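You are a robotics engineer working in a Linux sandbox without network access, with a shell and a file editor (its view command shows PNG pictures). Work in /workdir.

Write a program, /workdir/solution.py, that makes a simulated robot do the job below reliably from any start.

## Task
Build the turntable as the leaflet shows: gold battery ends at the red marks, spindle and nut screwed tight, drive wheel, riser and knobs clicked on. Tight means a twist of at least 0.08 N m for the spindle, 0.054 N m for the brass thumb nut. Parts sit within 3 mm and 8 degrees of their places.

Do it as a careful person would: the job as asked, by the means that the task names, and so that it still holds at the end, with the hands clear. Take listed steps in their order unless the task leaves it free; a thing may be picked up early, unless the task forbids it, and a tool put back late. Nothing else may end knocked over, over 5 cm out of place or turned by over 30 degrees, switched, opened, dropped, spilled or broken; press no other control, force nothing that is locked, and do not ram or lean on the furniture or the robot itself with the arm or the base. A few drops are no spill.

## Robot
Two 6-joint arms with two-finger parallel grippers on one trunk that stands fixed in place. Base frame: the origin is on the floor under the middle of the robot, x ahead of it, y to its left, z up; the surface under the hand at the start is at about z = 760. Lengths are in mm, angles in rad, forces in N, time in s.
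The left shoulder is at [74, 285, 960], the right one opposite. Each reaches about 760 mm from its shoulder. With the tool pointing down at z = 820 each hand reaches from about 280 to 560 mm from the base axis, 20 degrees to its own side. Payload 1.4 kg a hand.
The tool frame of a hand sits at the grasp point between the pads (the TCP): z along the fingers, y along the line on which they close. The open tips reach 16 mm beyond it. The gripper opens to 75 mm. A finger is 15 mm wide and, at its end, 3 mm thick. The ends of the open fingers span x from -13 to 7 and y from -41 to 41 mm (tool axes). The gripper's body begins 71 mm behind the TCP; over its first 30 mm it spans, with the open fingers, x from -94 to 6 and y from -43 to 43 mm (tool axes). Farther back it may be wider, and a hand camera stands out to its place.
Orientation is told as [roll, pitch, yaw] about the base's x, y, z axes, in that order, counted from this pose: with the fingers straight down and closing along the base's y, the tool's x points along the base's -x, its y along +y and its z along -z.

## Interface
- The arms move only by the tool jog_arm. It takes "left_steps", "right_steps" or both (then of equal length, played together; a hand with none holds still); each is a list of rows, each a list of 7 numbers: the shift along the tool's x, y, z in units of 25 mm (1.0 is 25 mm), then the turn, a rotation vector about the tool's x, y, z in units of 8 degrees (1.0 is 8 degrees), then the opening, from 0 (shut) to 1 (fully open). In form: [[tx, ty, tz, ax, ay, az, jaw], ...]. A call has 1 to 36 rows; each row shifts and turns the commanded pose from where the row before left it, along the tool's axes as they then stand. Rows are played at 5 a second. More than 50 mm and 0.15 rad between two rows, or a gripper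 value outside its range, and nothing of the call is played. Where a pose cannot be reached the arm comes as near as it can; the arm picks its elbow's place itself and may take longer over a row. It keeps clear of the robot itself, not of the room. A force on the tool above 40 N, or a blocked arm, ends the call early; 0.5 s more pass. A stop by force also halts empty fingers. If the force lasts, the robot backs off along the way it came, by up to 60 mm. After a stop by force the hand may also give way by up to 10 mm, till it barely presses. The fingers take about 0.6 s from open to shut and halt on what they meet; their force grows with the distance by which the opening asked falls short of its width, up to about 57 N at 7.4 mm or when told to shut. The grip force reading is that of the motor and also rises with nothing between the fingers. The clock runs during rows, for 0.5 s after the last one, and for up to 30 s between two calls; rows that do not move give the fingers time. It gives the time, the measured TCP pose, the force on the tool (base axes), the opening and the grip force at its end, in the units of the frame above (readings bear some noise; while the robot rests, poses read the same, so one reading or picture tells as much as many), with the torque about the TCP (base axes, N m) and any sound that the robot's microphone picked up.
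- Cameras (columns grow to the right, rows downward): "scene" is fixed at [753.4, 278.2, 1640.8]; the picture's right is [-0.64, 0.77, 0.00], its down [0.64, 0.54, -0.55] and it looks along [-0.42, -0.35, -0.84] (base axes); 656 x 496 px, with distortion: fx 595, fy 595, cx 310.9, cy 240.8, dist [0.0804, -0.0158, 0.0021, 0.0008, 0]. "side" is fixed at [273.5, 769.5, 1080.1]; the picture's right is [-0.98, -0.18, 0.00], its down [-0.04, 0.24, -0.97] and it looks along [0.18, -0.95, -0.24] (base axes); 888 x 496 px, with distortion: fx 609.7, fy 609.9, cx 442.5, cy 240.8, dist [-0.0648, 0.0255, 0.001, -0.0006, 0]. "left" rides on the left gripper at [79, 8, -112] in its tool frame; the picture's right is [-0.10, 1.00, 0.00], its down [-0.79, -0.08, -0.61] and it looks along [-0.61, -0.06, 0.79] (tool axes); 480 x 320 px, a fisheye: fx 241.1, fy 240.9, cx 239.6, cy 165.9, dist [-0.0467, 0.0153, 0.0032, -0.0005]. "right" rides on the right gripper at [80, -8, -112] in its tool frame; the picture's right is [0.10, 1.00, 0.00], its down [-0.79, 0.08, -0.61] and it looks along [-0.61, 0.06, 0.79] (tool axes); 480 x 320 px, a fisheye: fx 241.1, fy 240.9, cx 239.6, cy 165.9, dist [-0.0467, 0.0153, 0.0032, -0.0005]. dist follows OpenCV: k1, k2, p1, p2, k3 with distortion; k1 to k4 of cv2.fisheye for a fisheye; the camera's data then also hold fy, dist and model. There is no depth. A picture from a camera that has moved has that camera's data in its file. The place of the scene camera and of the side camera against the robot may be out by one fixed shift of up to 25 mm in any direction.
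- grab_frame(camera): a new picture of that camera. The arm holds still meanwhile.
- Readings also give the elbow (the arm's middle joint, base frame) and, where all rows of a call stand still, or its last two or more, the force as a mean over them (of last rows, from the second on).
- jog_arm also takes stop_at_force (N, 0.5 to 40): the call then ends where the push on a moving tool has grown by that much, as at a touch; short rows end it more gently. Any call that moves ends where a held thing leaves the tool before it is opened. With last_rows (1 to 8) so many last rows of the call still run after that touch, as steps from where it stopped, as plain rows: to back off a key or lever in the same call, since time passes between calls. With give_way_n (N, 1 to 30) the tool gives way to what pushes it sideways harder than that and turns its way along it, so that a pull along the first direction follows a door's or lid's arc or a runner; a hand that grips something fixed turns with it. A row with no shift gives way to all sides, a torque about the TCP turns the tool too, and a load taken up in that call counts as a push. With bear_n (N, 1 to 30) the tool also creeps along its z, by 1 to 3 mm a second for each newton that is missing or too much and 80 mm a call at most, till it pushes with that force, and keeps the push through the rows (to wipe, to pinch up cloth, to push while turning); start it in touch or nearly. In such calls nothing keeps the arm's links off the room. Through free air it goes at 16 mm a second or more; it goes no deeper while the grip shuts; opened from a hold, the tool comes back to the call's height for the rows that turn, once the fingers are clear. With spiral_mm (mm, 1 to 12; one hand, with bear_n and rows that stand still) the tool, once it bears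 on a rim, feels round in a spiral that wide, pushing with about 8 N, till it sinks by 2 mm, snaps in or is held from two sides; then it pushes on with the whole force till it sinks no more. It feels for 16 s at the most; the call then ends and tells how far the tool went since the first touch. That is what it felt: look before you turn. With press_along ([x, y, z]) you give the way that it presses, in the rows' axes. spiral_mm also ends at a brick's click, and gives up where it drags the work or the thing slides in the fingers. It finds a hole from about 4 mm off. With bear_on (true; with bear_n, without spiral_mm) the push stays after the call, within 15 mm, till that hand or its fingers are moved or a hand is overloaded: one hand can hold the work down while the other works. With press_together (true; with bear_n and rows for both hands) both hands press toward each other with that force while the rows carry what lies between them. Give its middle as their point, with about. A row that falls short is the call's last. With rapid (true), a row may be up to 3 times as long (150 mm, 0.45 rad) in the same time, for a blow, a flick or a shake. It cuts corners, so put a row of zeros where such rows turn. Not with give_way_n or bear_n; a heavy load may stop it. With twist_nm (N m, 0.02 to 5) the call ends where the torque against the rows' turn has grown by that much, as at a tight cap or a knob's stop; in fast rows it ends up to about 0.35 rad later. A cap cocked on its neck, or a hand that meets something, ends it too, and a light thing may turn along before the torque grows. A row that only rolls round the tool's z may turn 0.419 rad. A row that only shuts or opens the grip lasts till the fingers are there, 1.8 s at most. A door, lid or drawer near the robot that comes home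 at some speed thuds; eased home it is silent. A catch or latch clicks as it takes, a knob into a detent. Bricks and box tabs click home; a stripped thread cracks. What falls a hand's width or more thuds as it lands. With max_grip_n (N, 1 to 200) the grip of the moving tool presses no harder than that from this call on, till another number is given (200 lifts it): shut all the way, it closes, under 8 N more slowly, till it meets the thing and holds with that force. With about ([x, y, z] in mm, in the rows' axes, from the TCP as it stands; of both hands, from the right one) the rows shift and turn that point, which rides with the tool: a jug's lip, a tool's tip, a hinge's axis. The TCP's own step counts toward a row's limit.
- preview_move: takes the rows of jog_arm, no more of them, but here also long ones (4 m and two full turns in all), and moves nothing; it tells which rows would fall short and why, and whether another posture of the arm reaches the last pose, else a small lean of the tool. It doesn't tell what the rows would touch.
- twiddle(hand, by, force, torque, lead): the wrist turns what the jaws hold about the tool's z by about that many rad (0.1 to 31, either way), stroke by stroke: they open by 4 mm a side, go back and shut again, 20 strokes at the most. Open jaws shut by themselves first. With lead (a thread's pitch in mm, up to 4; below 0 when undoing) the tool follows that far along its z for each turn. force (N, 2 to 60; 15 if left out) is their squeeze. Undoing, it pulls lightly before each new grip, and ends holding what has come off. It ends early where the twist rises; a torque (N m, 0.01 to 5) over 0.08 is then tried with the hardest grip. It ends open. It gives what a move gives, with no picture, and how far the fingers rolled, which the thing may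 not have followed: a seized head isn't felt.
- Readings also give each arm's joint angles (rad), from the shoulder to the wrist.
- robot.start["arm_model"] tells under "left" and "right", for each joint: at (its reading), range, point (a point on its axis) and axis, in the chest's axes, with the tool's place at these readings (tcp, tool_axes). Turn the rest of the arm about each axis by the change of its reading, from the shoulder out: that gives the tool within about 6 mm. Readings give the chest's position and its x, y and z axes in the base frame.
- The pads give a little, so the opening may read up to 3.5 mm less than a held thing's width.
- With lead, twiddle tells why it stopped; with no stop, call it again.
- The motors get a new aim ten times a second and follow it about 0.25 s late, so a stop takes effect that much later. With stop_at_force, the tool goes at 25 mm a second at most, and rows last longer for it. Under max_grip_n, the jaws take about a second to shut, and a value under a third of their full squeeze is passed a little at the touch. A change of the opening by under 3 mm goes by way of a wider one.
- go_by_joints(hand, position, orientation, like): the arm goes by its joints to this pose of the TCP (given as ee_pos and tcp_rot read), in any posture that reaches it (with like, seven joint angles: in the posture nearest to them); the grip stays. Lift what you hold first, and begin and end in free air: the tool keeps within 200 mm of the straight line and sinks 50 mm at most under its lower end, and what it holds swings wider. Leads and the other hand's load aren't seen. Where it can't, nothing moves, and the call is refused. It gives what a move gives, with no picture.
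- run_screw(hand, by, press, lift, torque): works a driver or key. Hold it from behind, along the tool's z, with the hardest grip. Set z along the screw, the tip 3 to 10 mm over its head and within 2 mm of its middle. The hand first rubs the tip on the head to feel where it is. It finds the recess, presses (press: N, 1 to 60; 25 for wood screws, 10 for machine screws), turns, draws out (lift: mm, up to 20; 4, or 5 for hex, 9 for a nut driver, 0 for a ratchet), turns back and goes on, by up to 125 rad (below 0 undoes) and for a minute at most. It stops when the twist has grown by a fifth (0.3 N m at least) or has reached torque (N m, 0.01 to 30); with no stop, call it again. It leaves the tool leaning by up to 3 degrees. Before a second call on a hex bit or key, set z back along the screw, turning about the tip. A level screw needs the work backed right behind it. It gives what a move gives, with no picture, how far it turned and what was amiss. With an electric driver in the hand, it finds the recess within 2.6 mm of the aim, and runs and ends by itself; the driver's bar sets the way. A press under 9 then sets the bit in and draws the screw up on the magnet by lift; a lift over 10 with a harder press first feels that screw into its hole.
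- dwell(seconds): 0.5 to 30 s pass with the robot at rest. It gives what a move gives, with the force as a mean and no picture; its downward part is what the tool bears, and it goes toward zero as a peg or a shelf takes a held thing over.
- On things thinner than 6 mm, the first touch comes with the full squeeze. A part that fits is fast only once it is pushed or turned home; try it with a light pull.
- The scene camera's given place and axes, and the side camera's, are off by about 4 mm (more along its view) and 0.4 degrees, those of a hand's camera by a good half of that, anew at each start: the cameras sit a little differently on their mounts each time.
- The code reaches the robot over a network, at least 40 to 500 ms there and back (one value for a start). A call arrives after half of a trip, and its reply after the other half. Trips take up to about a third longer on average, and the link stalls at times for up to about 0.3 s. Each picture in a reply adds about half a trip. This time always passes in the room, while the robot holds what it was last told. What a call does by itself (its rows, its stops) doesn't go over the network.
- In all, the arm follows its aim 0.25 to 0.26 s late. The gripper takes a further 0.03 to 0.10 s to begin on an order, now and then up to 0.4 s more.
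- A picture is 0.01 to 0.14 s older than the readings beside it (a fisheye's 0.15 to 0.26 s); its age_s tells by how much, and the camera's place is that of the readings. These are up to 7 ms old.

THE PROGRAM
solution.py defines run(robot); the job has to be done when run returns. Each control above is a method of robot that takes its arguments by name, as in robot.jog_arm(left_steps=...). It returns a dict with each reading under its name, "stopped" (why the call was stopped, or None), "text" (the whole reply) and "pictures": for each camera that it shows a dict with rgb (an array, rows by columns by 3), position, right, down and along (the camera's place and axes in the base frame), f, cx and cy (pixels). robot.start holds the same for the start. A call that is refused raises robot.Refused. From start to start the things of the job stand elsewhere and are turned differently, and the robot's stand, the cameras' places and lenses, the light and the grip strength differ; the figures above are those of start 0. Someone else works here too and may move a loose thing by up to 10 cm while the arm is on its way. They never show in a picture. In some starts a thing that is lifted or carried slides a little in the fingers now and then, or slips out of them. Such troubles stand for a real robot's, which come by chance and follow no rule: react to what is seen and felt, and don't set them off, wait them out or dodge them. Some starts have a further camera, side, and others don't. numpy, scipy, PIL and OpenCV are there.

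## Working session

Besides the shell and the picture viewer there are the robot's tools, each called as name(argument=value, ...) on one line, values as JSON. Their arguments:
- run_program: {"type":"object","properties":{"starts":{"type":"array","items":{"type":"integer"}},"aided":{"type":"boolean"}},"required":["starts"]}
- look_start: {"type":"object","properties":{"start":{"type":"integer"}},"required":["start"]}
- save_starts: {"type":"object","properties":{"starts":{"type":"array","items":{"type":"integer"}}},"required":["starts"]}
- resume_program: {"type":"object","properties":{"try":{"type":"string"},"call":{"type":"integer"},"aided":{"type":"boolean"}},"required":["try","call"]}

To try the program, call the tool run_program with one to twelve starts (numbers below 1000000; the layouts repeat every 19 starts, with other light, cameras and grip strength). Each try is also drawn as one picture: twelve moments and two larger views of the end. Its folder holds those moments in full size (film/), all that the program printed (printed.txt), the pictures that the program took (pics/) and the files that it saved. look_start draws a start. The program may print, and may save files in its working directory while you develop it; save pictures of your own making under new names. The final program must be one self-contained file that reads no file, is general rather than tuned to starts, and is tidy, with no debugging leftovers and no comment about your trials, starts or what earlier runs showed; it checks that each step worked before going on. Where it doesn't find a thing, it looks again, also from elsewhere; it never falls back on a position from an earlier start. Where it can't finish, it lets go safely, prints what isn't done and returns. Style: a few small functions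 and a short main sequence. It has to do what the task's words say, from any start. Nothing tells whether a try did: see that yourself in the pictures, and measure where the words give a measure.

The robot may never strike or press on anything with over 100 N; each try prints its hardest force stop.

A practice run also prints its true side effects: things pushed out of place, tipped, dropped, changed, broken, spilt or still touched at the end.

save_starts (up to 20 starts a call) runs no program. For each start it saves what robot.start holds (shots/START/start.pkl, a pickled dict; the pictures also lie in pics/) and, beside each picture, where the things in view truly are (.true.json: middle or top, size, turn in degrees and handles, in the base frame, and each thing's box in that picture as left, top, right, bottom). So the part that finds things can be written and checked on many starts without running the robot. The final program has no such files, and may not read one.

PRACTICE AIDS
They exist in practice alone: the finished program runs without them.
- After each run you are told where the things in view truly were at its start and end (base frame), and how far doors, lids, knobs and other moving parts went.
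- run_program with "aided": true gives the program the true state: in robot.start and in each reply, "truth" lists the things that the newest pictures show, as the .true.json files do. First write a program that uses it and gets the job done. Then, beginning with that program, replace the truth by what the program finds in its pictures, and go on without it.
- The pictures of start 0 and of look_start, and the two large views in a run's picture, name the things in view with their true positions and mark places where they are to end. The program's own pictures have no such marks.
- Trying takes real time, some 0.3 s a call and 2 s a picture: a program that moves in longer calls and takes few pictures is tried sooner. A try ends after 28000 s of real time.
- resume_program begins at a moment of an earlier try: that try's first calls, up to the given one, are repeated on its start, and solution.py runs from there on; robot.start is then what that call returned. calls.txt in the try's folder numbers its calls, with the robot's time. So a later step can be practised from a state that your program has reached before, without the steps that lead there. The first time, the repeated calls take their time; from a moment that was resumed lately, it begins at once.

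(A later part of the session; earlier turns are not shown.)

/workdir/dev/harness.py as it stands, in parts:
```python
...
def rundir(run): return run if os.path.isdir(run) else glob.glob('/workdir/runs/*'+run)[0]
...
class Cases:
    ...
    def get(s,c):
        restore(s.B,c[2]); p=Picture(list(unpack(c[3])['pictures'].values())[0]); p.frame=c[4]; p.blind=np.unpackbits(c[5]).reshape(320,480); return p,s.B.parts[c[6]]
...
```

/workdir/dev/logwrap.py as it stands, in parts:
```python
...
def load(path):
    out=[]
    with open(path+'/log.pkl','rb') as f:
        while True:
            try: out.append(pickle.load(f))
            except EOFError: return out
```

```bash
cd /workdir; cat dev/harness.py; cat dev/n.sh; cat dev/ed.py; grep -n "STROKE\|swing\|PROBE" runs/022_start43/notes.txt | cut -c1-130 | tail -42
```

```text
"""dev only: logging hooks, state snapshots"""
import os
for k in('OMP_NUM_THREADS','OPENBLAS_NUM_THREADS'): os.environ[k]='1'
from dv import *
import logwrap,traceback
import g_work,f_plan,e_bench,d_arm
from g_work import *
cv2.setNumThreads(1)
class Over(BaseException): pass
class H: limit=2600; finds=0; maxfinds=7; robot=None; bench=None; out=None; states=None
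def say(*a):
    t=' '.join(x.name if isinstance(x,Thing) else '%.2f'%x if isinstance(x,(float,np.floating)) else np.array2string(x,precision=1,suppress_small=True,separator=',').replace(' ','') if isinstance(x,np.ndarray) else str(x) for x in a)
    print('#%d'%getattr(H.robot,'n',0),t,file=H.out,flush=True)
g_work.note=say
ARM=('error','doubt','aim','seen_at','opening','mount','told_mount','mount_twists','joints','gap')
def dump(B):
    car=[None,B.mat,B.base,*B.arms]
    return dict(arms=[{k:getattr(a,k) for k in ARM} for a in B.arms],
      things=[(t.local,car.index(t.carrier),getattr(t,'attitude',None)) for t in(B.mat,B.base,B.room,*B.parts)])
def restore(B,S):
    car=[None,B.mat,B.base,*B.arms]
    for a,d in zip(B.arms,S['arms']): a.__dict__.update(pickle.loads(pickle.dumps(d)))
    for t,(l,c,at) in zip((B.mat,B.base,B.room,*B.parts),S['things']): t.local,t.carrier,t.attitude=l,car[c],at
def snap(tag,part=None):
    if H.states: pickle.dump((H.robot.n,tag,part and H.bench.parts.index(part),dump(H.bench)),H.states); H.states.flush()
def states(run):
    out=[]
    with open(rundir(run)+'/states.pkl','rb') as f:
        while True:
            try: out.append(pickle.load(f))
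            except EOFError: return out
def rundir(run): return run if os.path.isdir(run) else glob.glob('/workdir/runs/*'+run)[0]
def deg(t): return t*[1,1,1,57.3,57.3,57.3]
class Log(logwrap.Log):
    def __getattr__(s,name):
        fn=getattr(s._r,name)
        def call(**k):
            if s.__dict__.get('t',0)>H.limit or H.finds>H.maxfinds: raise Over
            s.n+=1; r=fn(**k); s.t=r.get('t',getattr(s,'t',0)) if 't' in r else s.__dict__.get('t',0)
            slim=dict(r)
            if 'pictures' in r: slim['pictures']={c:{**p,'rgb':cv2.imencode('.png',np.asarray(p['rgb']))[1]} for c,p in r['pictures'].items()}
            pickle.dump((name,k,slim),s.f); s.f.flush()
            if r.get('truth'): s.truth=r['truth']
            ex={a:b for a,b in r.items() if a not in logwrap.STD}
            if ex: say('  !',*(('%s: %s'%x).replace('; the commanded pose is now the measured one','').replace(', approached as far as the arm can','') for x in ex.items()))
            return r
        return call
def unpack(r): return {**r,'pictures':{c:{**p,'rgb':cv2.imdecode(p['rgb'],1)} for c,p in r['pictures'].items()}}
def hook(owner,name,after=None,before=None):
    fn=getattr(owner,name)
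    def w(*a,**k):
        x=before(*a) if before else None
        try: r=fn(*a,**k)
        except Mishap as m:
            if not hasattr(m,'said'): m.said=1; say('  MISHAP in',name,m)
            raise
        if after: after(x,r,*a)
        return r
    setattr(owner,name,w)
    for m in(g_work,f_plan,e_bench,sys.modules[__name__]):
        if getattr(m,name,None) is fn: setattr(m,name,w)
def _init(x,r,B,*a): H.bench=B
hook(Bench,'__init__',_init)
def _al(x,r,e,*a): H.edges=e
hook(Edges,'align',_al)
def _base(B): F=inverse(B.mat.frame)@B.base.frame; return np.r_[F[:2,3]-(16.6,0),np.degrees(turn_of(F)[2])]
hook(Bench,'look',lambda x,r,B,a:say('  look',a.side[0],H.edges.share(),len(H.edges.owner),deg(twist_between(x[1],a.frame)),'base',_base(B)),lambda B,a:(snap('look'+a.side[0]),a.frame))
def _conf(x,r,*a): H.conf.append(r)
H.conf=[]
hook(e_bench,'confirm',_conf)
def _pre(tag):
    def f(B,p,t,*a): snap(tag,t); H.conf=[]; return t.frame
    return f
hook(e_bench,'spot',lambda x,r,B,p,t,re:say('  spot' if r else '  NOSPOT',t,*[c[0] for c in H.conf],len(H.edges.owner),deg(twist_between(x,t.frame))[[0,1,5]]),_pre('spot'))
hook(e_bench,'spot_in_hand',lambda x,r,B,p,t:say('  inhand' if np.allclose(x,t.frame,atol=1e-3) else '  SLID',*[c[0] for c in H.conf],len(H.edges.owner),deg(twist_between(x,H.conf[-1][1])),t.carrier.gap),_pre('inhand'))
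def _srch(x,r,B,t,P,*_):
    m=sorted([c[0] for c in H.conf])[::-1]; c=[c[0] for c in H.conf if r and np.allclose(c[1],t.frame,atol=1e-3)]
    say('SEARCH',t,len(P),*((c[0],B.place(t),'tilt %.0f'%np.degrees(np.arccos(t.frame[2,2].clip(-1,1))),'ENTERED'*int(B.entered(t))) if r else ('NONE',*m[:1])),'cpu %.1f'%(time.process_time()-x))
hook(e_bench,'search',_srch,lambda B,t,P,*_:(snap('search',t),H.conf.clear(),time.process_time())[2])
hook(g_work,'looks_bare',lambda x,r,*a:r or say('  NOT BARE'))
hook(Arm,'settle',lambda x,r,a,f,p,*_:say('  settle',H.robot.n-x,apply(a.frame,p)-apply(f,p)),lambda *a:H.robot.n)
hook(Arm,'shut',lambda x,r,a,f:say('  shut',a.gap,a.reply[a.side+'_finger_force'],deg(twist_between(x,a.frame))),lambda a,f:a.frame)
hook(Arm,'press',lambda x,r,a,f:say('  press',f,deg(twist_between(x,a.frame))),lambda a,f:a.frame)
hook(f_plan,'plan_leg',lambda x,r,B,p:say('PLAN',p,B.parts.index(p),r[0].side,ang(p.frame@r[1]),r[2],ang(r[2].frame@r[3]@r[1]),'t=%.0f'%H.robot.t),lambda B,p:snap('plan',p))
def _find(B,t): H.finds+=1; snap('find',t); say('FIND',t,'t=%.0f'%H.robot.t)
hook(g_work,'find',None,_find)
for n in('carry','fit','assemble','let_go','grasp','insert','screw','push_home','set_down','peer','find_kit'): hook(g_work,n)
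def go(robot,fn=None):
    robot=begin(robot)
    try: (fn or g_work.run)(robot)
    except Over: print('dev limit')
    except Exception: traceback.print_exc(file=sys.stdout)
    say('END t=%.0f cpu %.0f'%(robot.t,time.process_time())); print('finds',H.finds,'cpu %.0f'%time.process_time())
def mk(robot,M=np.eye(4)): return Bench([Arm(robot,s) for s in('left','right')],M)
def begin(robot):
    H.robot=Log(robot); H.robot.t=0; H.out=open('notes.txt','w'); H.states=open('states.pkl','wb'); return H.robot
def track(run,nd=12):
    """per call: (n, name, side, aim, joints, reply, kwargs)"""
    L=load(rundir(run)); out=[]
    class R: start=L[0][2]
    A={s:Arm(R,s) for s in('left','right')}; cmd={s:forward(a.joints) for s,a in A.items()}
    for n,(name,k,r) in enumerate(L):
        if name=='go_by_joints':
            s=k['hand']; cmd[s]=pose(k['position']-A[s].shoulder,Rotation.from_euler('xyz',k['orientation']).as_matrix())@DOWN; A[s].note(r); q=A[s].joints
        elif name=='jog_arm':
            s='left' if 'left_steps' in k else 'right'
            for row in np.round(k[s+"_steps"],nd): cmd[s]=cmd[s]@pose(np.array(row[:3])*25,np.radians(row[3:6])*8)
            A[s].note(r); q=A[s].joints
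        elif name=='grab_frame' and k['camera'] in A:
            s=k['camera']; q=backward(pose(-A[s].shoulder)@Picture(unpack(r)['pictures'][s]).told@inverse(A[s].told_mount))
        else: out.append((n,name,None,None,None,r,k)); continue
        out.append((n,name,s,backward(cmd[s]),q,r,k))
    return out
def show(run,a,b):
    T=track(run)
    for i in range(a,b+1):
        n,name,s,aim,q,r,k=T[i]
        if s: print(n,name[:4],'%.2f'%r.get('t',0),'aim-q',np.degrees(aim-q),'dq',np.degrees(q-T[i-1][4]),np.round(r.get(s+'_mean force',r.get(s+'_wrist_force',0)),1),r.get(s+'_wrist_torque',''))
class Replay:
    def __init__(s,run):
        s.L=load(rundir(run)); s.S=states(run); s.start=s.L[0][2]; s.n=0; H.robot=s; H.out=sys.stdout; s.B=mk(s)
    def grab_frame(s,camera): return unpack(s.L[s.n][2])
    def at(s,n):
        """redo the look of call n; returns arm, picture"""
        st=[x for x in s.S if x[0]==n-1 and x[1].startswith('look')][-1]; restore(s.B,st[3]); s.n=n; a=s.B.arms[st[1][-1]=='r']
        try: return a,s.B.look(a)
        except Mishap: restore(s.B,st[3]); return a,a.picture()[0]
    def after(s,n): return [(x[1],s.B.parts[x[2]]) for x in s.S if x[0]==n and x[1] in('spot','inhand')]
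def tag(im,t): im=np.ascontiguousarray(im); cv2.putText(im,str(t),(4,16),0,.55,(255,255,0),1); return im
def rectify(p,F,u,v,ur,vr,o=(0,0,0),sc=12,gain=1.6):
    """view of the plane o+a*u+b*v of frame F with a 5 mm grid"""
    a,b=np.meshgrid(np.arange(*ur,1/sc),np.arange(vr[1],vr[0],-1/sc))
    im=(p.sample(p.pixels(apply(F,np.add(o,a[...,None]*u+b[...,None]*v))),p.rgb)*gain).clip(0,255).astype(np.uint8)
    for x in range(-100,100,5):
        for y in range(-100,100,5): cv2.circle(im,(round((x-ur[0])*sc),round((vr[1]-y)*sc)),2 if x==0 or y==0 else 1,(255,0,0) if x==0 or y==0 else (255,255,255),-1)
    return im

def first(run):
    with open(rundir(run)+'/log.pkl','rb') as f: return pickle.load(f)[2]
def resume(robot,run,n):
    """bench as it was after call n of an earlier run"""
    robot=begin(robot); now=robot.start; robot.start=first(run); robot.n=n; B=mk(robot)
    restore(B,[x for x in states(run) if x[0]==n][-1][3]); H.M=truemat(shot(int(run.split('start')[1])%19)[1])
    for a in B.arms:
        if a.side+'_joint angles' in now: a.reply=now
    robot.f=open('log.pkl','wb'); pickle.dump(('start',{},robot.start),robot.f)
    for i in range(n): pickle.dump(('skip',{},{}),robot.f)
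    return robot,B
def album(run):
    """bench with all looks of a run redone"""
    R=Replay(run); H.out=open(os.devnull,'w'); P=[R.at(x[0]+1)[1] for x in R.S if x[1].startswith('look')]; H.out=sys.stdout
    return R.B,P,shot(int(run.split('start')[1])%19)[1]
def resurvey(run,quiet=True):
    """redo the looks of a survey run with the present code"""
    R=Replay(run); B=R.B; S=[x for x in R.S if x[1].startswith('look')]; M=S[0][3]['things'][0][0]; B.__init__(mk(R).arms,M); P=[]; info=[]
    if quiet: H.out=open(os.devnull,'w')
    for n,k,_,st in S:
        i=k[-1]=='r'; a=B.arms[i]; R.n=n+1
        for key in('aim','joints','gap','opening'): setattr(a,key,st['arms'][i][key])
        t=time.time()
        try: P.append(B.look(a)); e=Edges(P[-1],B.things()); e.align({P[-1]:0*SLIDING},(2,)); info.append('%s%.0f/%.0f'%(k[-1],100*e.share(B.mat,60),100*e.share(B.base,60))+'*'*(time.time()-t>.8)+('(%.1f)'%abs(_base(B)).max() if abs(_base(B)).max()>1 else ''))
        except Mishap: info.append('FAIL')
    H.out=sys.stdout
    return B,P,shot(int(run.split('start')[1])%19)[1],info
class Cases:
    def __init__(s,f='/tmp/cases.pkl'):
        s.C=pickle.load(open(f,'rb')); s.start=first(s.C[0][0]); s.B=mk(s); H.out=open(os.devnull,'w'); H.robot=s
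    def get(s,c):
        restore(s.B,c[2]); p=Picture(list(unpack(c[3])['pictures'].values())[0]); p.frame=c[4]; p.blind=np.unpackbits(c[5]).reshape(320,480); return p,s.B.parts[c[6]]
def sv(s):
    """survey pictures of a run, placed by the present code (cached in /tmp/sw*.pkl)"""
    run=s if 'start' in str(s) else '016_start%s'%s; f='/tmp/sw_%s.pkl'%run
    if not os.path.exists(f):
        import lb; last=[x[0] for x in states(run) if x[1]=='search'][:1]+[99]; O,B=lb.redo(run,last[0]+1,True); O=[o for o in O if 'fail' not in o]
        O=[O[i] for i in(0,1,2,3,5,7,8,9,10,12,13)] if run.startswith('016') else O[2:]; L=load(rundir(run))
        pickle.dump((dump(B),[(L[o['n']][2],o['p'].frame,o['p'].blind) for o in O]),open(f,'wb'))
    st,D=pickle.load(open(f,'rb'))
    class R: start=first(run)
    B=mk(R); restore(B,st); B.obstacles(); Q=[]
    for r,F,bl in D: Q.append(Picture(list(unpack(r)['pictures'].values())[0])); Q[-1].frame,Q[-1].blind=F,bl
    H.out=open(os.devnull,'w')
    return B,Q,shot(int(run.split('start')[1])%19)[1]
def mosaic(B,P):
    y,x=np.meshgrid(np.arange(-480,481),np.arange(-215,151)); pts=apply(B.mat.frame,np.stack([x,y,0*x+14],-1))
    W=np.array([sight(B,p,pts.reshape(-1,3)).reshape(x.shape) for p in P]); I=np.array([p.sample(p.pixels(pts)) for p in P])
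    return (np.take_along_axis(I,W.argmax(0)[None,...,None],0)[0]*(W.max(0)>.02)[...,None]).clip(0,255).astype(np.uint8)
#!/bin/bash
# n.sh run from to [exclude regex]
awk -F'[# ]' -v a=${2:-0} -v b=${3:-99999} '$2>=a && $2<=b' /workdir/runs/*$1/notes.txt | grep -v "${4:-settle}" | cut -c1-${W:-170}
"""tiny edit helpers"""
import glob
def _f(k): return glob.glob('/workdir/src/%s_*.py'%k)[0] if len(k)==1 else '/workdir/'+k
def rep(k,old,new):
    s=open(_f(k)).read(); assert s.count(old)==1,(k,s.count(old),old); open(_f(k),'w').write(s.replace(old,new))
def fn(k,name,new):
    """replace a whole def/class by name"""
    import ast
    s=open(_f(k)).read(); N=[n for n in ast.walk(ast.parse(s)) if isinstance(n,(ast.FunctionDef,ast.ClassDef)) and n.name==name]; assert len(N)==1,(name,len(N))
    L=s.split('\n'); n=N[0]; a=min([n.lineno]+[d.lineno for d in n.decorator_list])-1; b=n.end_lineno
    if not new.strip():
        while b<len(L) and not L[b].strip(): b+=1
    L[a:b]=new.strip('\n').split('\n') if new.strip() else []; open(_f(k),'w').write('\n'.join(L))
550:#859 PROBE -17.50 [0.3,3.9,1.5,5.7,0.4,-0.3] 22.80 35.50 0.03
551:#859 STROKE -0.97 -19.86 [0.1,1.4,-0.3] [0.3,3.9,1.5,5.7,0.4,-0.3]
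555:#867 STROKE -1.21 -49.46 [0.8,2.6,-0.4] [0.3,3.,-0.7,3.,0.3,-0.6]
559:#872 PROBE 50.00 [0.4,2.4,2.5,3.2,-3.3,-0.5] 22.00 32.30 0.02
560:#873 PROBE 47.50 [0.5,2.1,3.1,3.,-3.3,-0.6] 22.00 31.90 0.06
561:#874 PROBE 45.00 [0.5,2.3,2.7,3.5,-3.3,-0.8] 22.00 32.20 0.06
562:#875 PROBE 42.50 [0.5,2.4,2.6,3.9,-3.3,-0.7] 22.00 31.80 -0.01
563:#876 PROBE 40.00 [0.4,2.4,2.5,4.1,-3.,-0.7] 22.00 32.20 0.05
564:#877 PROBE 37.50 [0.5,2.3,2.7,4.1,-3.,-0.6] 22.00 31.80 0.01
565:#878 PROBE 35.00 [0.5,2.6,2.2,4.8,-2.8,-0.7] 22.00 31.70 0.00
566:#879 PROBE 32.50 [0.4,2.7,2.,5.1,-2.4,-0.6] 22.00 31.40 0.00
567:#880 PROBE 30.00 [0.5,2.4,2.7,4.6,-2.6,-0.7] 21.90 31.60 0.00
568:#881 PROBE 27.50 [0.6,2.6,2.3,5.2,-2.6,-0.9] 21.90 30.80 0.03
569:#882 PROBE 25.00 [0.5,2.3,2.9,4.7,-2.2,-0.8] 21.90 30.40 0.05
570:#883 PROBE 22.50 [0.4,2.5,2.4,5.4,-1.8,-0.6] 21.50 34.50 0.01
571:#884 PROBE 20.00 [0.5,2.5,2.7,5.2,-1.9,-0.9] 21.50 34.40 0.05
572:#885 PROBE 17.50 [0.4,2.8,2.3,5.6,-1.4,-0.6] 21.50 34.60 0.03
573:#886 PROBE 15.00 [0.4,3.,2.,6.,-1.5,-0.6] 21.50 34.00 0.09
574:#887 PROBE 12.50 [0.4,2.9,2.5,5.5,-1.4,-0.8] 21.50 34.20 0.06
575:#888 PROBE 10.00 [0.4,2.9,2.4,5.6,-1.2,-0.6] 21.50 34.30 0.04
576:#889 PROBE 7.50 [0.4,3.1,2.3,5.7,-1.,-0.5] 21.50 34.90 0.06
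577:#890 PROBE 5.00 [0.4,3.2,2.2,5.8,-1.,-0.8] 21.50 34.70 0.04
578:#891 PROBE 2.50 [0.5,3.2,2.2,5.8,-0.9,-0.6] 21.50 34.50 0.03
579:#892 PROBE 0.00 [0.4,3.3,2.,6.,-0.7,-0.6] 21.50 34.20 0.01
580:#893 PROBE -2.50 [0.3,3.5,1.9,6.1,-0.2,-0.4] 21.50 34.10 -0.01
581:#894 PROBE -5.00 [0.4,3.7,1.6,6.3,-0.3,-0.5] 21.50 33.70 0.03
582:#895 PROBE -7.50 [0.4,3.8,1.4,6.4,-0.3,-0.7] 21.50 33.70 0.05
583:#896 PROBE -10.00 [0.4,3.8,1.4,6.3,-0.2,-0.6] 21.50 33.70 0.06
584:#897 PROBE -12.50 [0.4,3.8,1.6,6.1,-0.1,-0.6] 21.50 34.20 0.07
585:#898 PROBE -15.00 [0.3,3.9,1.6,5.9,0.3,-0.4] 21.50 33.80 0.04
586:#899 PROBE -17.50 [0.4,3.8,2.,5.5,0.4,-0.7] 21.50 33.60 0.04
587:#899 STROKE -1.56 -19.76 [0.4,-0.9,1.] [0.4,3.8,2.,5.5,0.4,-0.7]
591:#907 STROKE -1.80 -49.54 [1.6,3.7,-1.8] [0.1,2.4,0.1,2.4,0.6,-0.4]
595:#916 PROBE 50.00 [0.3,1.1,3.5,3.,-3.2,-1.] 21.90 30.50 0.03
596:#917 PROBE 47.50 [0.3,1.5,2.7,3.8,-3.1,-1.2] 21.90 30.00 0.08
597:#918 PROBE 45.00 [0.4,1.6,2.4,4.3,-3.1,-1.1] 21.90 30.10 0.11
598:#919 PROBE 42.50 [0.3,1.9,1.8,5.1,-2.9,-0.8] 21.90 29.90 0.10
599:#920 PROBE 40.00 [0.4,1.5,2.9,4.3,-3.,-1.3] 21.90 35.60 0.10
600:#921 PROBE 37.50 [0.4,1.3,3.3,4.1,-2.9,-1.4] 21.90 35.40 0.10
601:#922 PROBE 35.00 [0.4,1.6,2.7,4.8,-2.7,-1.1] 21.90 35.60 0.12
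602:#923 PROBE 32.50 [0.4,1.5,3.,4.7,-2.7,-1.4] 21.90 34.70 0.13
603:#924 PROBE 30.00 [0.5,1.3,3.3,4.5,-2.9,-2.3] 21.90 35.80 0.44
```

```bash
cd /workdir; grep "STROKE\|swing\|PLAN nut\|PLAN spindle" runs/022_start43/notes.txt | cut -c1-110; cat src/a_geometry.py | head -5
```

```text
#327 PLAN spindle 9 right (35, 4) base (35, 44) t=456
#357 swing 40 -60 8.00
#358 STROKE 8.00 -59.56 [0.2,1.5,0.2] [0.3,3.,-0.9,3.2,0.7,-0.8]
#363 STROKE 7.79 -59.19 [-1.2,1.8,-1.9] [0.4,3.2,-1.6,3.6,-0.,-1.]
#372 STROKE 7.45 -59.59 [-1.1,0.9,1.2] [0.4,2.9,-0.3,2.2,0.6,-0.7]
#380 STROKE 7.10 -59.47 [-1.1,1.3,0.2] [0.4,3.,-0.7,2.7,0.5,-0.8]
#385 STROKE 6.76 -59.51 [0.3,1.8,4.] [0.3,3.4,-0.9,3.,0.7,-0.8]
#396 STROKE 6.41 -59.49 [-0.6,1.8,-1.1] [0.4,2.4,0.1,2.3,0.3,-0.7]
#401 STROKE 6.07 -59.67 [-2.1,2.,-0.] [0.3,2.7,-0.2,2.1,0.3,-0.4]
#413 STROKE 5.72 -59.74 [-1.5,0.3,-3.1] [0.4,2.4,-0.4,2.4,0.5,-0.5]
#421 STROKE 5.37 -59.69 [-2.1,1.9,-2.2] [0.3,2.3,0.1,2.,0.4,-0.4]
#427 STROKE 5.03 -59.44 [-1.1,1.8,-1.8] [0.4,3.,-1.2,3.3,0.2,-0.7]
#435 STROKE 4.68 -59.16 [-0.9,2.2,-1.7] [0.4,3.4,-2.1,4.2,0.2,-1.]
#440 STROKE 4.34 -59.37 [-1.7,1.8,-0.9] [0.4,3.5,-2.,3.7,0.1,-0.8]
#446 STROKE 3.99 -59.25 [-3.3,4.1,5.2] [0.,3.5,-0.7,2.3,0.4,-0.6]
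#453 STROKE 3.65 20.54 [-2.2,-0.,-6.2] [-0.1,0.,0.,0.1,0.1,0.1]
#486 STROKE 3.58 -29.86 [-2.6,2.4,1.1] [0.1,3.9,1.9,4.2,0.2,-0.]
#492 STROKE 3.34 -59.44 [-1.2,2.7,1.3] [0.2,3.2,-1.1,3.1,0.6,-0.7]
#501 STROKE 2.99 -59.78 [-0.5,1.7,0.9] [0.2,2.8,-0.4,2.5,0.9,-0.5]
#506 STROKE 2.65 -59.63 [-0.3,0.4,0.3] [0.5,3.1,-1.,2.9,0.5,-0.7]
#511 STROKE 2.30 -59.62 [-1.3,-0.3,-3.5] [0.5,2.3,-0.3,2.3,0.4,-0.7]
#516 STROKE 1.96 -60.38 [3.6,1.1,2.5] [0.6,2.8,-0.2,3.1,0.8,-0.1]
#524 STROKE 1.61 -59.57 [0.1,1.1,-0.4] [0.5,2.7,-0.4,2.7,0.4,-0.8]
#534 STROKE 1.26 -59.47 [-0.3,2.1,-0.] [0.4,3.,-1.,3.2,0.3,-0.8]
#546 STROKE 0.92 -59.51 [-0.6,1.9,4.] [0.3,3.1,-0.3,2.3,0.5,-0.7]
#552 STROKE 0.57 25.53 [-1.4,-1.3,-0.4] [0.,0.,0.1,-0.,0.2,0.1]
#676 PLAN nut 13 left (40, -66) base (40, -26) t=992
#695 swing 50 -50 5.43
#696 STROKE 5.43 -49.85 [0.1,-0.8,0.7] [0.4,2.7,-0.2,2.7,1.1,-0.7]
#703 STROKE 5.25 -49.83 [-0.6,1.9,-5.8] [0.4,2.2,-0.3,2.6,0.5,-0.3]
#708 STROKE 4.91 -49.43 [-0.,1.8,-2.7] [0.3,3.2,-1.8,3.9,0.7,-0.9]
#718 STROKE 4.56 -49.52 [1.6,-0.6,4.2] [0.4,3.4,-0.9,3.6,1.1,-1.]
#728 STROKE 4.22 -49.69 [0.5,2.5,-0.2] [0.2,2.6,0.1,2.2,0.7,-0.4]
#739 STROKE 3.87 -49.74 [1.7,1.4,1.1] [0.3,2.9,-0.4,3.,0.8,-0.5]
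#744 STROKE 3.53 -49.84 [0.,2.,-0.5] [0.2,2.3,0.6,1.7,1.,-0.4]
#749 STROKE 3.18 -49.65 [-0.1,0.9,1.8] [0.3,3.,-0.6,2.8,1.2,-0.8]
#755 STROKE 2.83 -49.77 [-0.1,2.1,-5.7] [0.4,2.4,-0.7,3.1,0.6,-0.4]
#765 STROKE 2.49 -49.39 [1.2,0.1,2.5] [0.4,3.6,-1.5,4.,0.9,-1.1]
#770 STROKE 2.14 -49.48 [0.5,3.5,-1.9] [0.2,2.4,0.1,2.2,0.5,-0.5]
#777 STROKE 1.80 -49.66 [0.4,2.9,-1.8] [0.3,2.4,0.1,2.2,0.5,-0.4]
#787 STROKE 1.45 -49.58 [1.2,2.1,-5.5] [0.3,2.7,-1.5,4.1,0.4,-0.5]
#793 STROKE 1.10 -49.65 [0.6,2.5,-4.7] [0.4,2.4,-0.5,3.,0.3,-0.4]
#798 STROKE 0.76 -49.65 [1.2,1.3,-3.2] [0.3,2.8,-1.1,3.7,0.7,-0.6]
#803 STROKE 0.41 -49.16 [1.7,2.1,-0.7] [0.3,3.1,-1.3,3.9,0.5,-1.1]
#810 STROKE 0.07 -49.53 [1.,2.2,-1.3] [0.3,2.7,-0.4,2.8,0.5,-0.6]
#819 STROKE -0.28 -49.60 [0.7,0.5,1.1] [0.5,2.7,0.1,2.4,0.4,-0.7]
#827 STROKE -0.62 -49.98 [1.6,-0.4,0.4] [0.5,2.2,0.8,2.2,0.7,-0.4]
#859 STROKE -0.97 -19.86 [0.1,1.4,-0.3] [0.3,3.9,1.5,5.7,0.4,-0.3]
#867 STROKE -1.21 -49.46 [0.8,2.6,-0.4] [0.3,3.,-0.7,3.,0.3,-0.6]
#899 STROKE -1.56 -19.76 [0.4,-0.9,1.] [0.4,3.8,2.,5.5,0.4,-0.7]
#907 STROKE -1.80 -49.54 [1.6,3.7,-1.8] [0.1,2.4,0.1,2.4,0.6,-0.4]
import contextlib
import copy
import functools
import itertools
```

```bash
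cd /workdir; grep -n "PLAN motor" runs/022_start73/notes.txt | head; grep "left the tool" runs/*/notes.txt | cut -c1-200; head -5 runs/022_start73/calls.txt | cut -c1-250; ls runs/022_start73
```

```text
168:#252 PLAN motor 7 left (30, -66) base (30, -26) t=398
201:#309 PLAN motor 7 right (0, -17) mat (0, -45) t=523
229:#352 PLAN motor 7 right (14, -18) mat (10, -45) t=612
257:#395 PLAN motor 7 right (18, -17) mat (15, -45) t=700
285:#438 PLAN motor 7 right (-11, -17) mat (-5, 135) t=788
313:#481 PLAN motor 7 right (25, -16) mat (25, -45) t=875
341:#524 PLAN motor 7 right (20, -17) mat (0, 135) t=961
369:#567 PLAN motor 7 left (27, -17) mat (27, -90) t=1048
runs/009_start0/notes.txt:#404   ! jog_arm stopped in row 6 (right hand): the held thing left the tool; the commanded pose is now the measured one {'stopped in row 6 (right hand)': 'the held thing lef
runs/012_start0/notes.txt:#764   ! jog_arm stopped in row 23 (left hand): the held thing left the tool; the commanded pose is now the measured one {'stopped in row 23 (left hand)': 'the held thing lef
runs/012_start0/notes.txt:#771   ! jog_arm stopped in row 18 (left hand): the held thing left the tool; the commanded pose is now the measured one {'stopped in row 18 (left hand)': 'the held thing lef
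runs/012_start0/notes.txt:#778   ! jog_arm stopped in row 13 (left hand): the held thing left the tool; the commanded pose is now the measured one {'stopped in row 13 (left hand)': 'the held thing lef
runs/012_start12/notes.txt:#164   ! jog_arm stopped in row 2 (left hand): the held thing left the tool; the commanded pose is now the measured one {'stopped in row 2 (left hand)': 'the held thing left
runs/012_start2/notes.txt:#746   ! jog_arm stopped in row 15 (left hand): the held thing left the tool; the commanded pose is now the measured one {'stopped in row 15 (left hand)': 'the held thing lef
runs/012_start2/notes.txt:#761   ! jog_arm stopped in row 14 (left hand): the held thing left the tool; the commanded pose is now the measured one {'stopped in row 14 (left hand)': 'the held thing lef
runs/012_start2/notes.txt:#778   ! jog_arm stopped in row 15 (left hand): the held thing left the tool; the commanded pose is now the measured one {'stopped in row 15 (left hand)': 'the held thing lef
runs/022_start73/notes.txt:#264   ! stopped in row 9 (left hand): the held thing left the tool
runs/022_start73/notes.txt:#265   MISHAP in insert stopped in row 9 (left hand): the held thing left the tool; the commanded pose is now the measured one
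1 1.7 s go_by_joints
2 3.2 s go_by_joints
3 3.4 s grab_frame
4 3.8 s grab_frame
5 4.1 s grab_frame
calls.txt
film
film.png
log.pkl
notes.txt
pics
printed.txt
solution.py
states.pkl
```

```bash
cd /workdir; W=150 dev/n.sh 022_start73 250 312 'xxx'; cd dev; python -c "
from harness import *
L=load(rundir('022_start73'))
for n in range(258,268):
    name,k,r=L[n]; print(n,name,len(k.get('left_steps',[])),r.get('t'),r.get('left_ee_pos'),r.get('left_finger_gap'),r.get('left_finger_force'),r.get('heard'))
print(L[264][2]['text'][:600])
"; grep -c SLID ../runs/02[12]*/notes.txt ../runs/018*/notes.txt
```

```text
#252   look r 0.84 1477 [0.,0.1,0.3,0.1,0.,-0.] base [0.1,0.,-0.]
#252   spot board 1.18 1.18 137 [0.1,-0.1,1.1]
#252 PLAN motor 7 left (30, -66) base (30, -26) t=398
#255   look l 0.99 290 [0.7,0.2,-0.6,0.,-0.1,0.1] base [0.1,0.,-0.]
#255   spot motor 1.05 1.05 187 [-0.4,-0.6,-0.]
#260   settle 4 [-0.,0.4,-0.9]
#261   shut 22.70 23.60 [0.1,0.7,-0.1,0.2,-0.1,0.1]
#262   look l 0.97 264 [-0.7,-0.8,0.2,-0.1,0.,-0.2] base [0.1,0.,-0.]
#262   spot motor 0.92 0.92 134 [-0.1,-0.2,-0.]
#264   ! stopped in row 9 (left hand): the held thing left the tool
#265   MISHAP in insert stopped in row 9 (left hand): the held thing left the tool; the commanded pose is now the measured one
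#267 FIND motor t=431
#270   look r 0.89 908 [-1.9,1.4,0.6,0.3,0.3,0.1] base [-0.2,-0.2,-0.1]
#272   look r 0.90 895 [0.8,1.1,-0.5,0.2,-0.2,0.1] base [-0.2,-0.1,-0.]
#272 SEARCH motor 2 NONE 0.79 cpu 1.6
#275   look r 0.88 627 [-0.9,-0.7,-0.4,-0.2,0.2,0.1] base [-0.2,-0.1,-0.]
#277   look r 0.88 1163 [0.7,-0.5,0.,-0.1,-0.1,-0.2] base [-0.2,-0.2,0.2]
#279   look r 0.94 538 [0.7,0.3,-0.1,0.1,-0.1,-0.1] base [-0.2,-0.2,0.2]
#281   look r 0.96 383 [-0.2,0.7,0.1,0.1,0.,0.1] base [-0.2,-0.2,0.2]
#281 SEARCH motor 6 NONE 0.81 cpu 1.8
#284   look l 0.90 1174 [-0.1,1.4,-1.2,0.4,0.1,0.2] base [0.1,-0.1,0.1]
#286   look l 0.87 1149 [0.6,0.2,0.8,-0.,-0.1,0.] base [0.4,-0.,0.1]
#288   look l 0.90 360 [0.,1.,-0.4,0.1,-0.,0.2] base [0.4,-0.,0.1]
#290   look l 0.98 221 [-0.2,-0.9,0.1,-0.2,0.,-0.1] base [0.4,-0.,0.1]
#292   look l 1.00 198 [0.1,0.6,-0.1,0.1,-0.,0.] base [0.4,-0.,0.1]
#294   look l 1.00 18 [0.2,-0.1,0.2,-0.,-0.1,-0.] base [0.4,-0.,0.1]
#296   look l 0.89 959 [-0.2,0.2,0.2,0.,-0.,-0.1] base [0.2,-0.1,0.]
#299   look r 0.91 599 [-0.1,-1.5,-0.2,-0.3,0.1,-0.1] base [0.2,-0.1,0.]
#301   look r 0.90 566 [-0.1,1.,-0.,0.2,-0.,0.2] base [0.,-0.,0.]
#303   look r 0.96 304 [0.3,0.2,0.2,0.1,-0.,-0.1] base [0.,-0.,0.]
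#305   look r 1.00 140 [-0.6,-0.6,-0.4,-0.1,0.2,-0.2] base [0.,-0.,0.]
#305 SEARCH motor 17 0.86 [-95.9,-277.7,20.7] tilt 90  cpu 4.3
#307   look r 0.99 507 [0.9,-0.2,0.4,0.,-0.2,-0.] base [0.,-0.,0.]
#309   look r 0.96 516 [0.2,0.2,0.2,0.1,-0.1,0.] base [0.,-0.,0.]
#309 SEARCH motor 2 0.83 [-96.,-277.5,20.7] tilt 90  cpu 1.1
#309 PLAN motor 7 right (0, -17) mat (0, -45) t=523
#311   look r 0.88 751 [-0.2,0.,0.2,-0.,0.,0.1] base [-0.1,0.1,-0.1]
#311   NOSPOT motor 0.45 0.45 134 [0.,0.,0.]
#311   MISHAP in grasp it is not where it was seen
#312 FIND motor t=533
258 go_by_joints 0 417.9 [288.1, -215.7, 787.6] 35.8 0.1 None
259 go_by_joints 0 418.9 [286.3, -218.2, 788.7] 35.8 0.1 None
260 go_by_joints 0 419.8 [286.9, -216.0, 788.2] 35.8 0.1 None
261 jog_arm 1 421.5 [287.1, -215.3, 788.1] 22.7 23.6 None
262 grab_frame 0 None None None None None
263 jog_arm 4 423.5 [286.4, -211.4, 808.5] 22.7 23.2 None
264 jog_arm 21 427.1 [401.4, -116.9, 855.0] 0.0 38.8 None
265 go_by_joints 0 427.9 [401.9, -116.5, 855.0] 0.0 39.0 None
266 jog_arm 2 429.1 [402.4, -116.1, 854.8] 30.1 0.0 None
267 jog_arm 4 430.6 [401.0, -114.6, 878.3] 30.1 0.0 None
t: 427.1
left_ee_pos: [401.4, -116.9, 855.0]
left_tcp_rot: [0.002, -0.464, -0.96]
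left_wrist_force: [0.0, 0.9, 0.3]
left_wrist_torque: [0.0, 0.03, 0.0]
left_finger_gap: 0.0
left_finger_force: 38.8
left_joint angles: [0.88, 0.871, 0.0, 1.103, 0.705, 1.536, -0.072]
left_elbow: [200.9, 128.9, 1130.0]
right_ee_pos: [274.7, -419.9, 1030.9]
right_tcp_rot: [-0.009, -0.001, -0.004]
right_wrist_force: [0.3, -0.8, -0.9]
right_wrist_torque: [-0.01, 0.02, -0.02]
right_finger_gap: 46.1
right_finger_force: 0.0
right_joint angles: [-0.429, 0.063, 0.0, 1.557, 1.517, 1.578, -0.428]
right_elbow: [93.1, -315.1, 
../runs/021_start24/notes.txt:1
../runs/021_start31/notes.txt:2
../runs/021_start33/notes.txt:1
../runs/021_start36/notes.txt:0
../runs/022_start21/notes.txt:0
../runs/022_start32/notes.txt:0
../runs/022_start43/notes.txt:0
../runs/022_start73/notes.txt:0
../runs/018_start38/notes.txt:2
../runs/018_start45/notes.txt:5
../runs/018_start54/notes.txt:0
```

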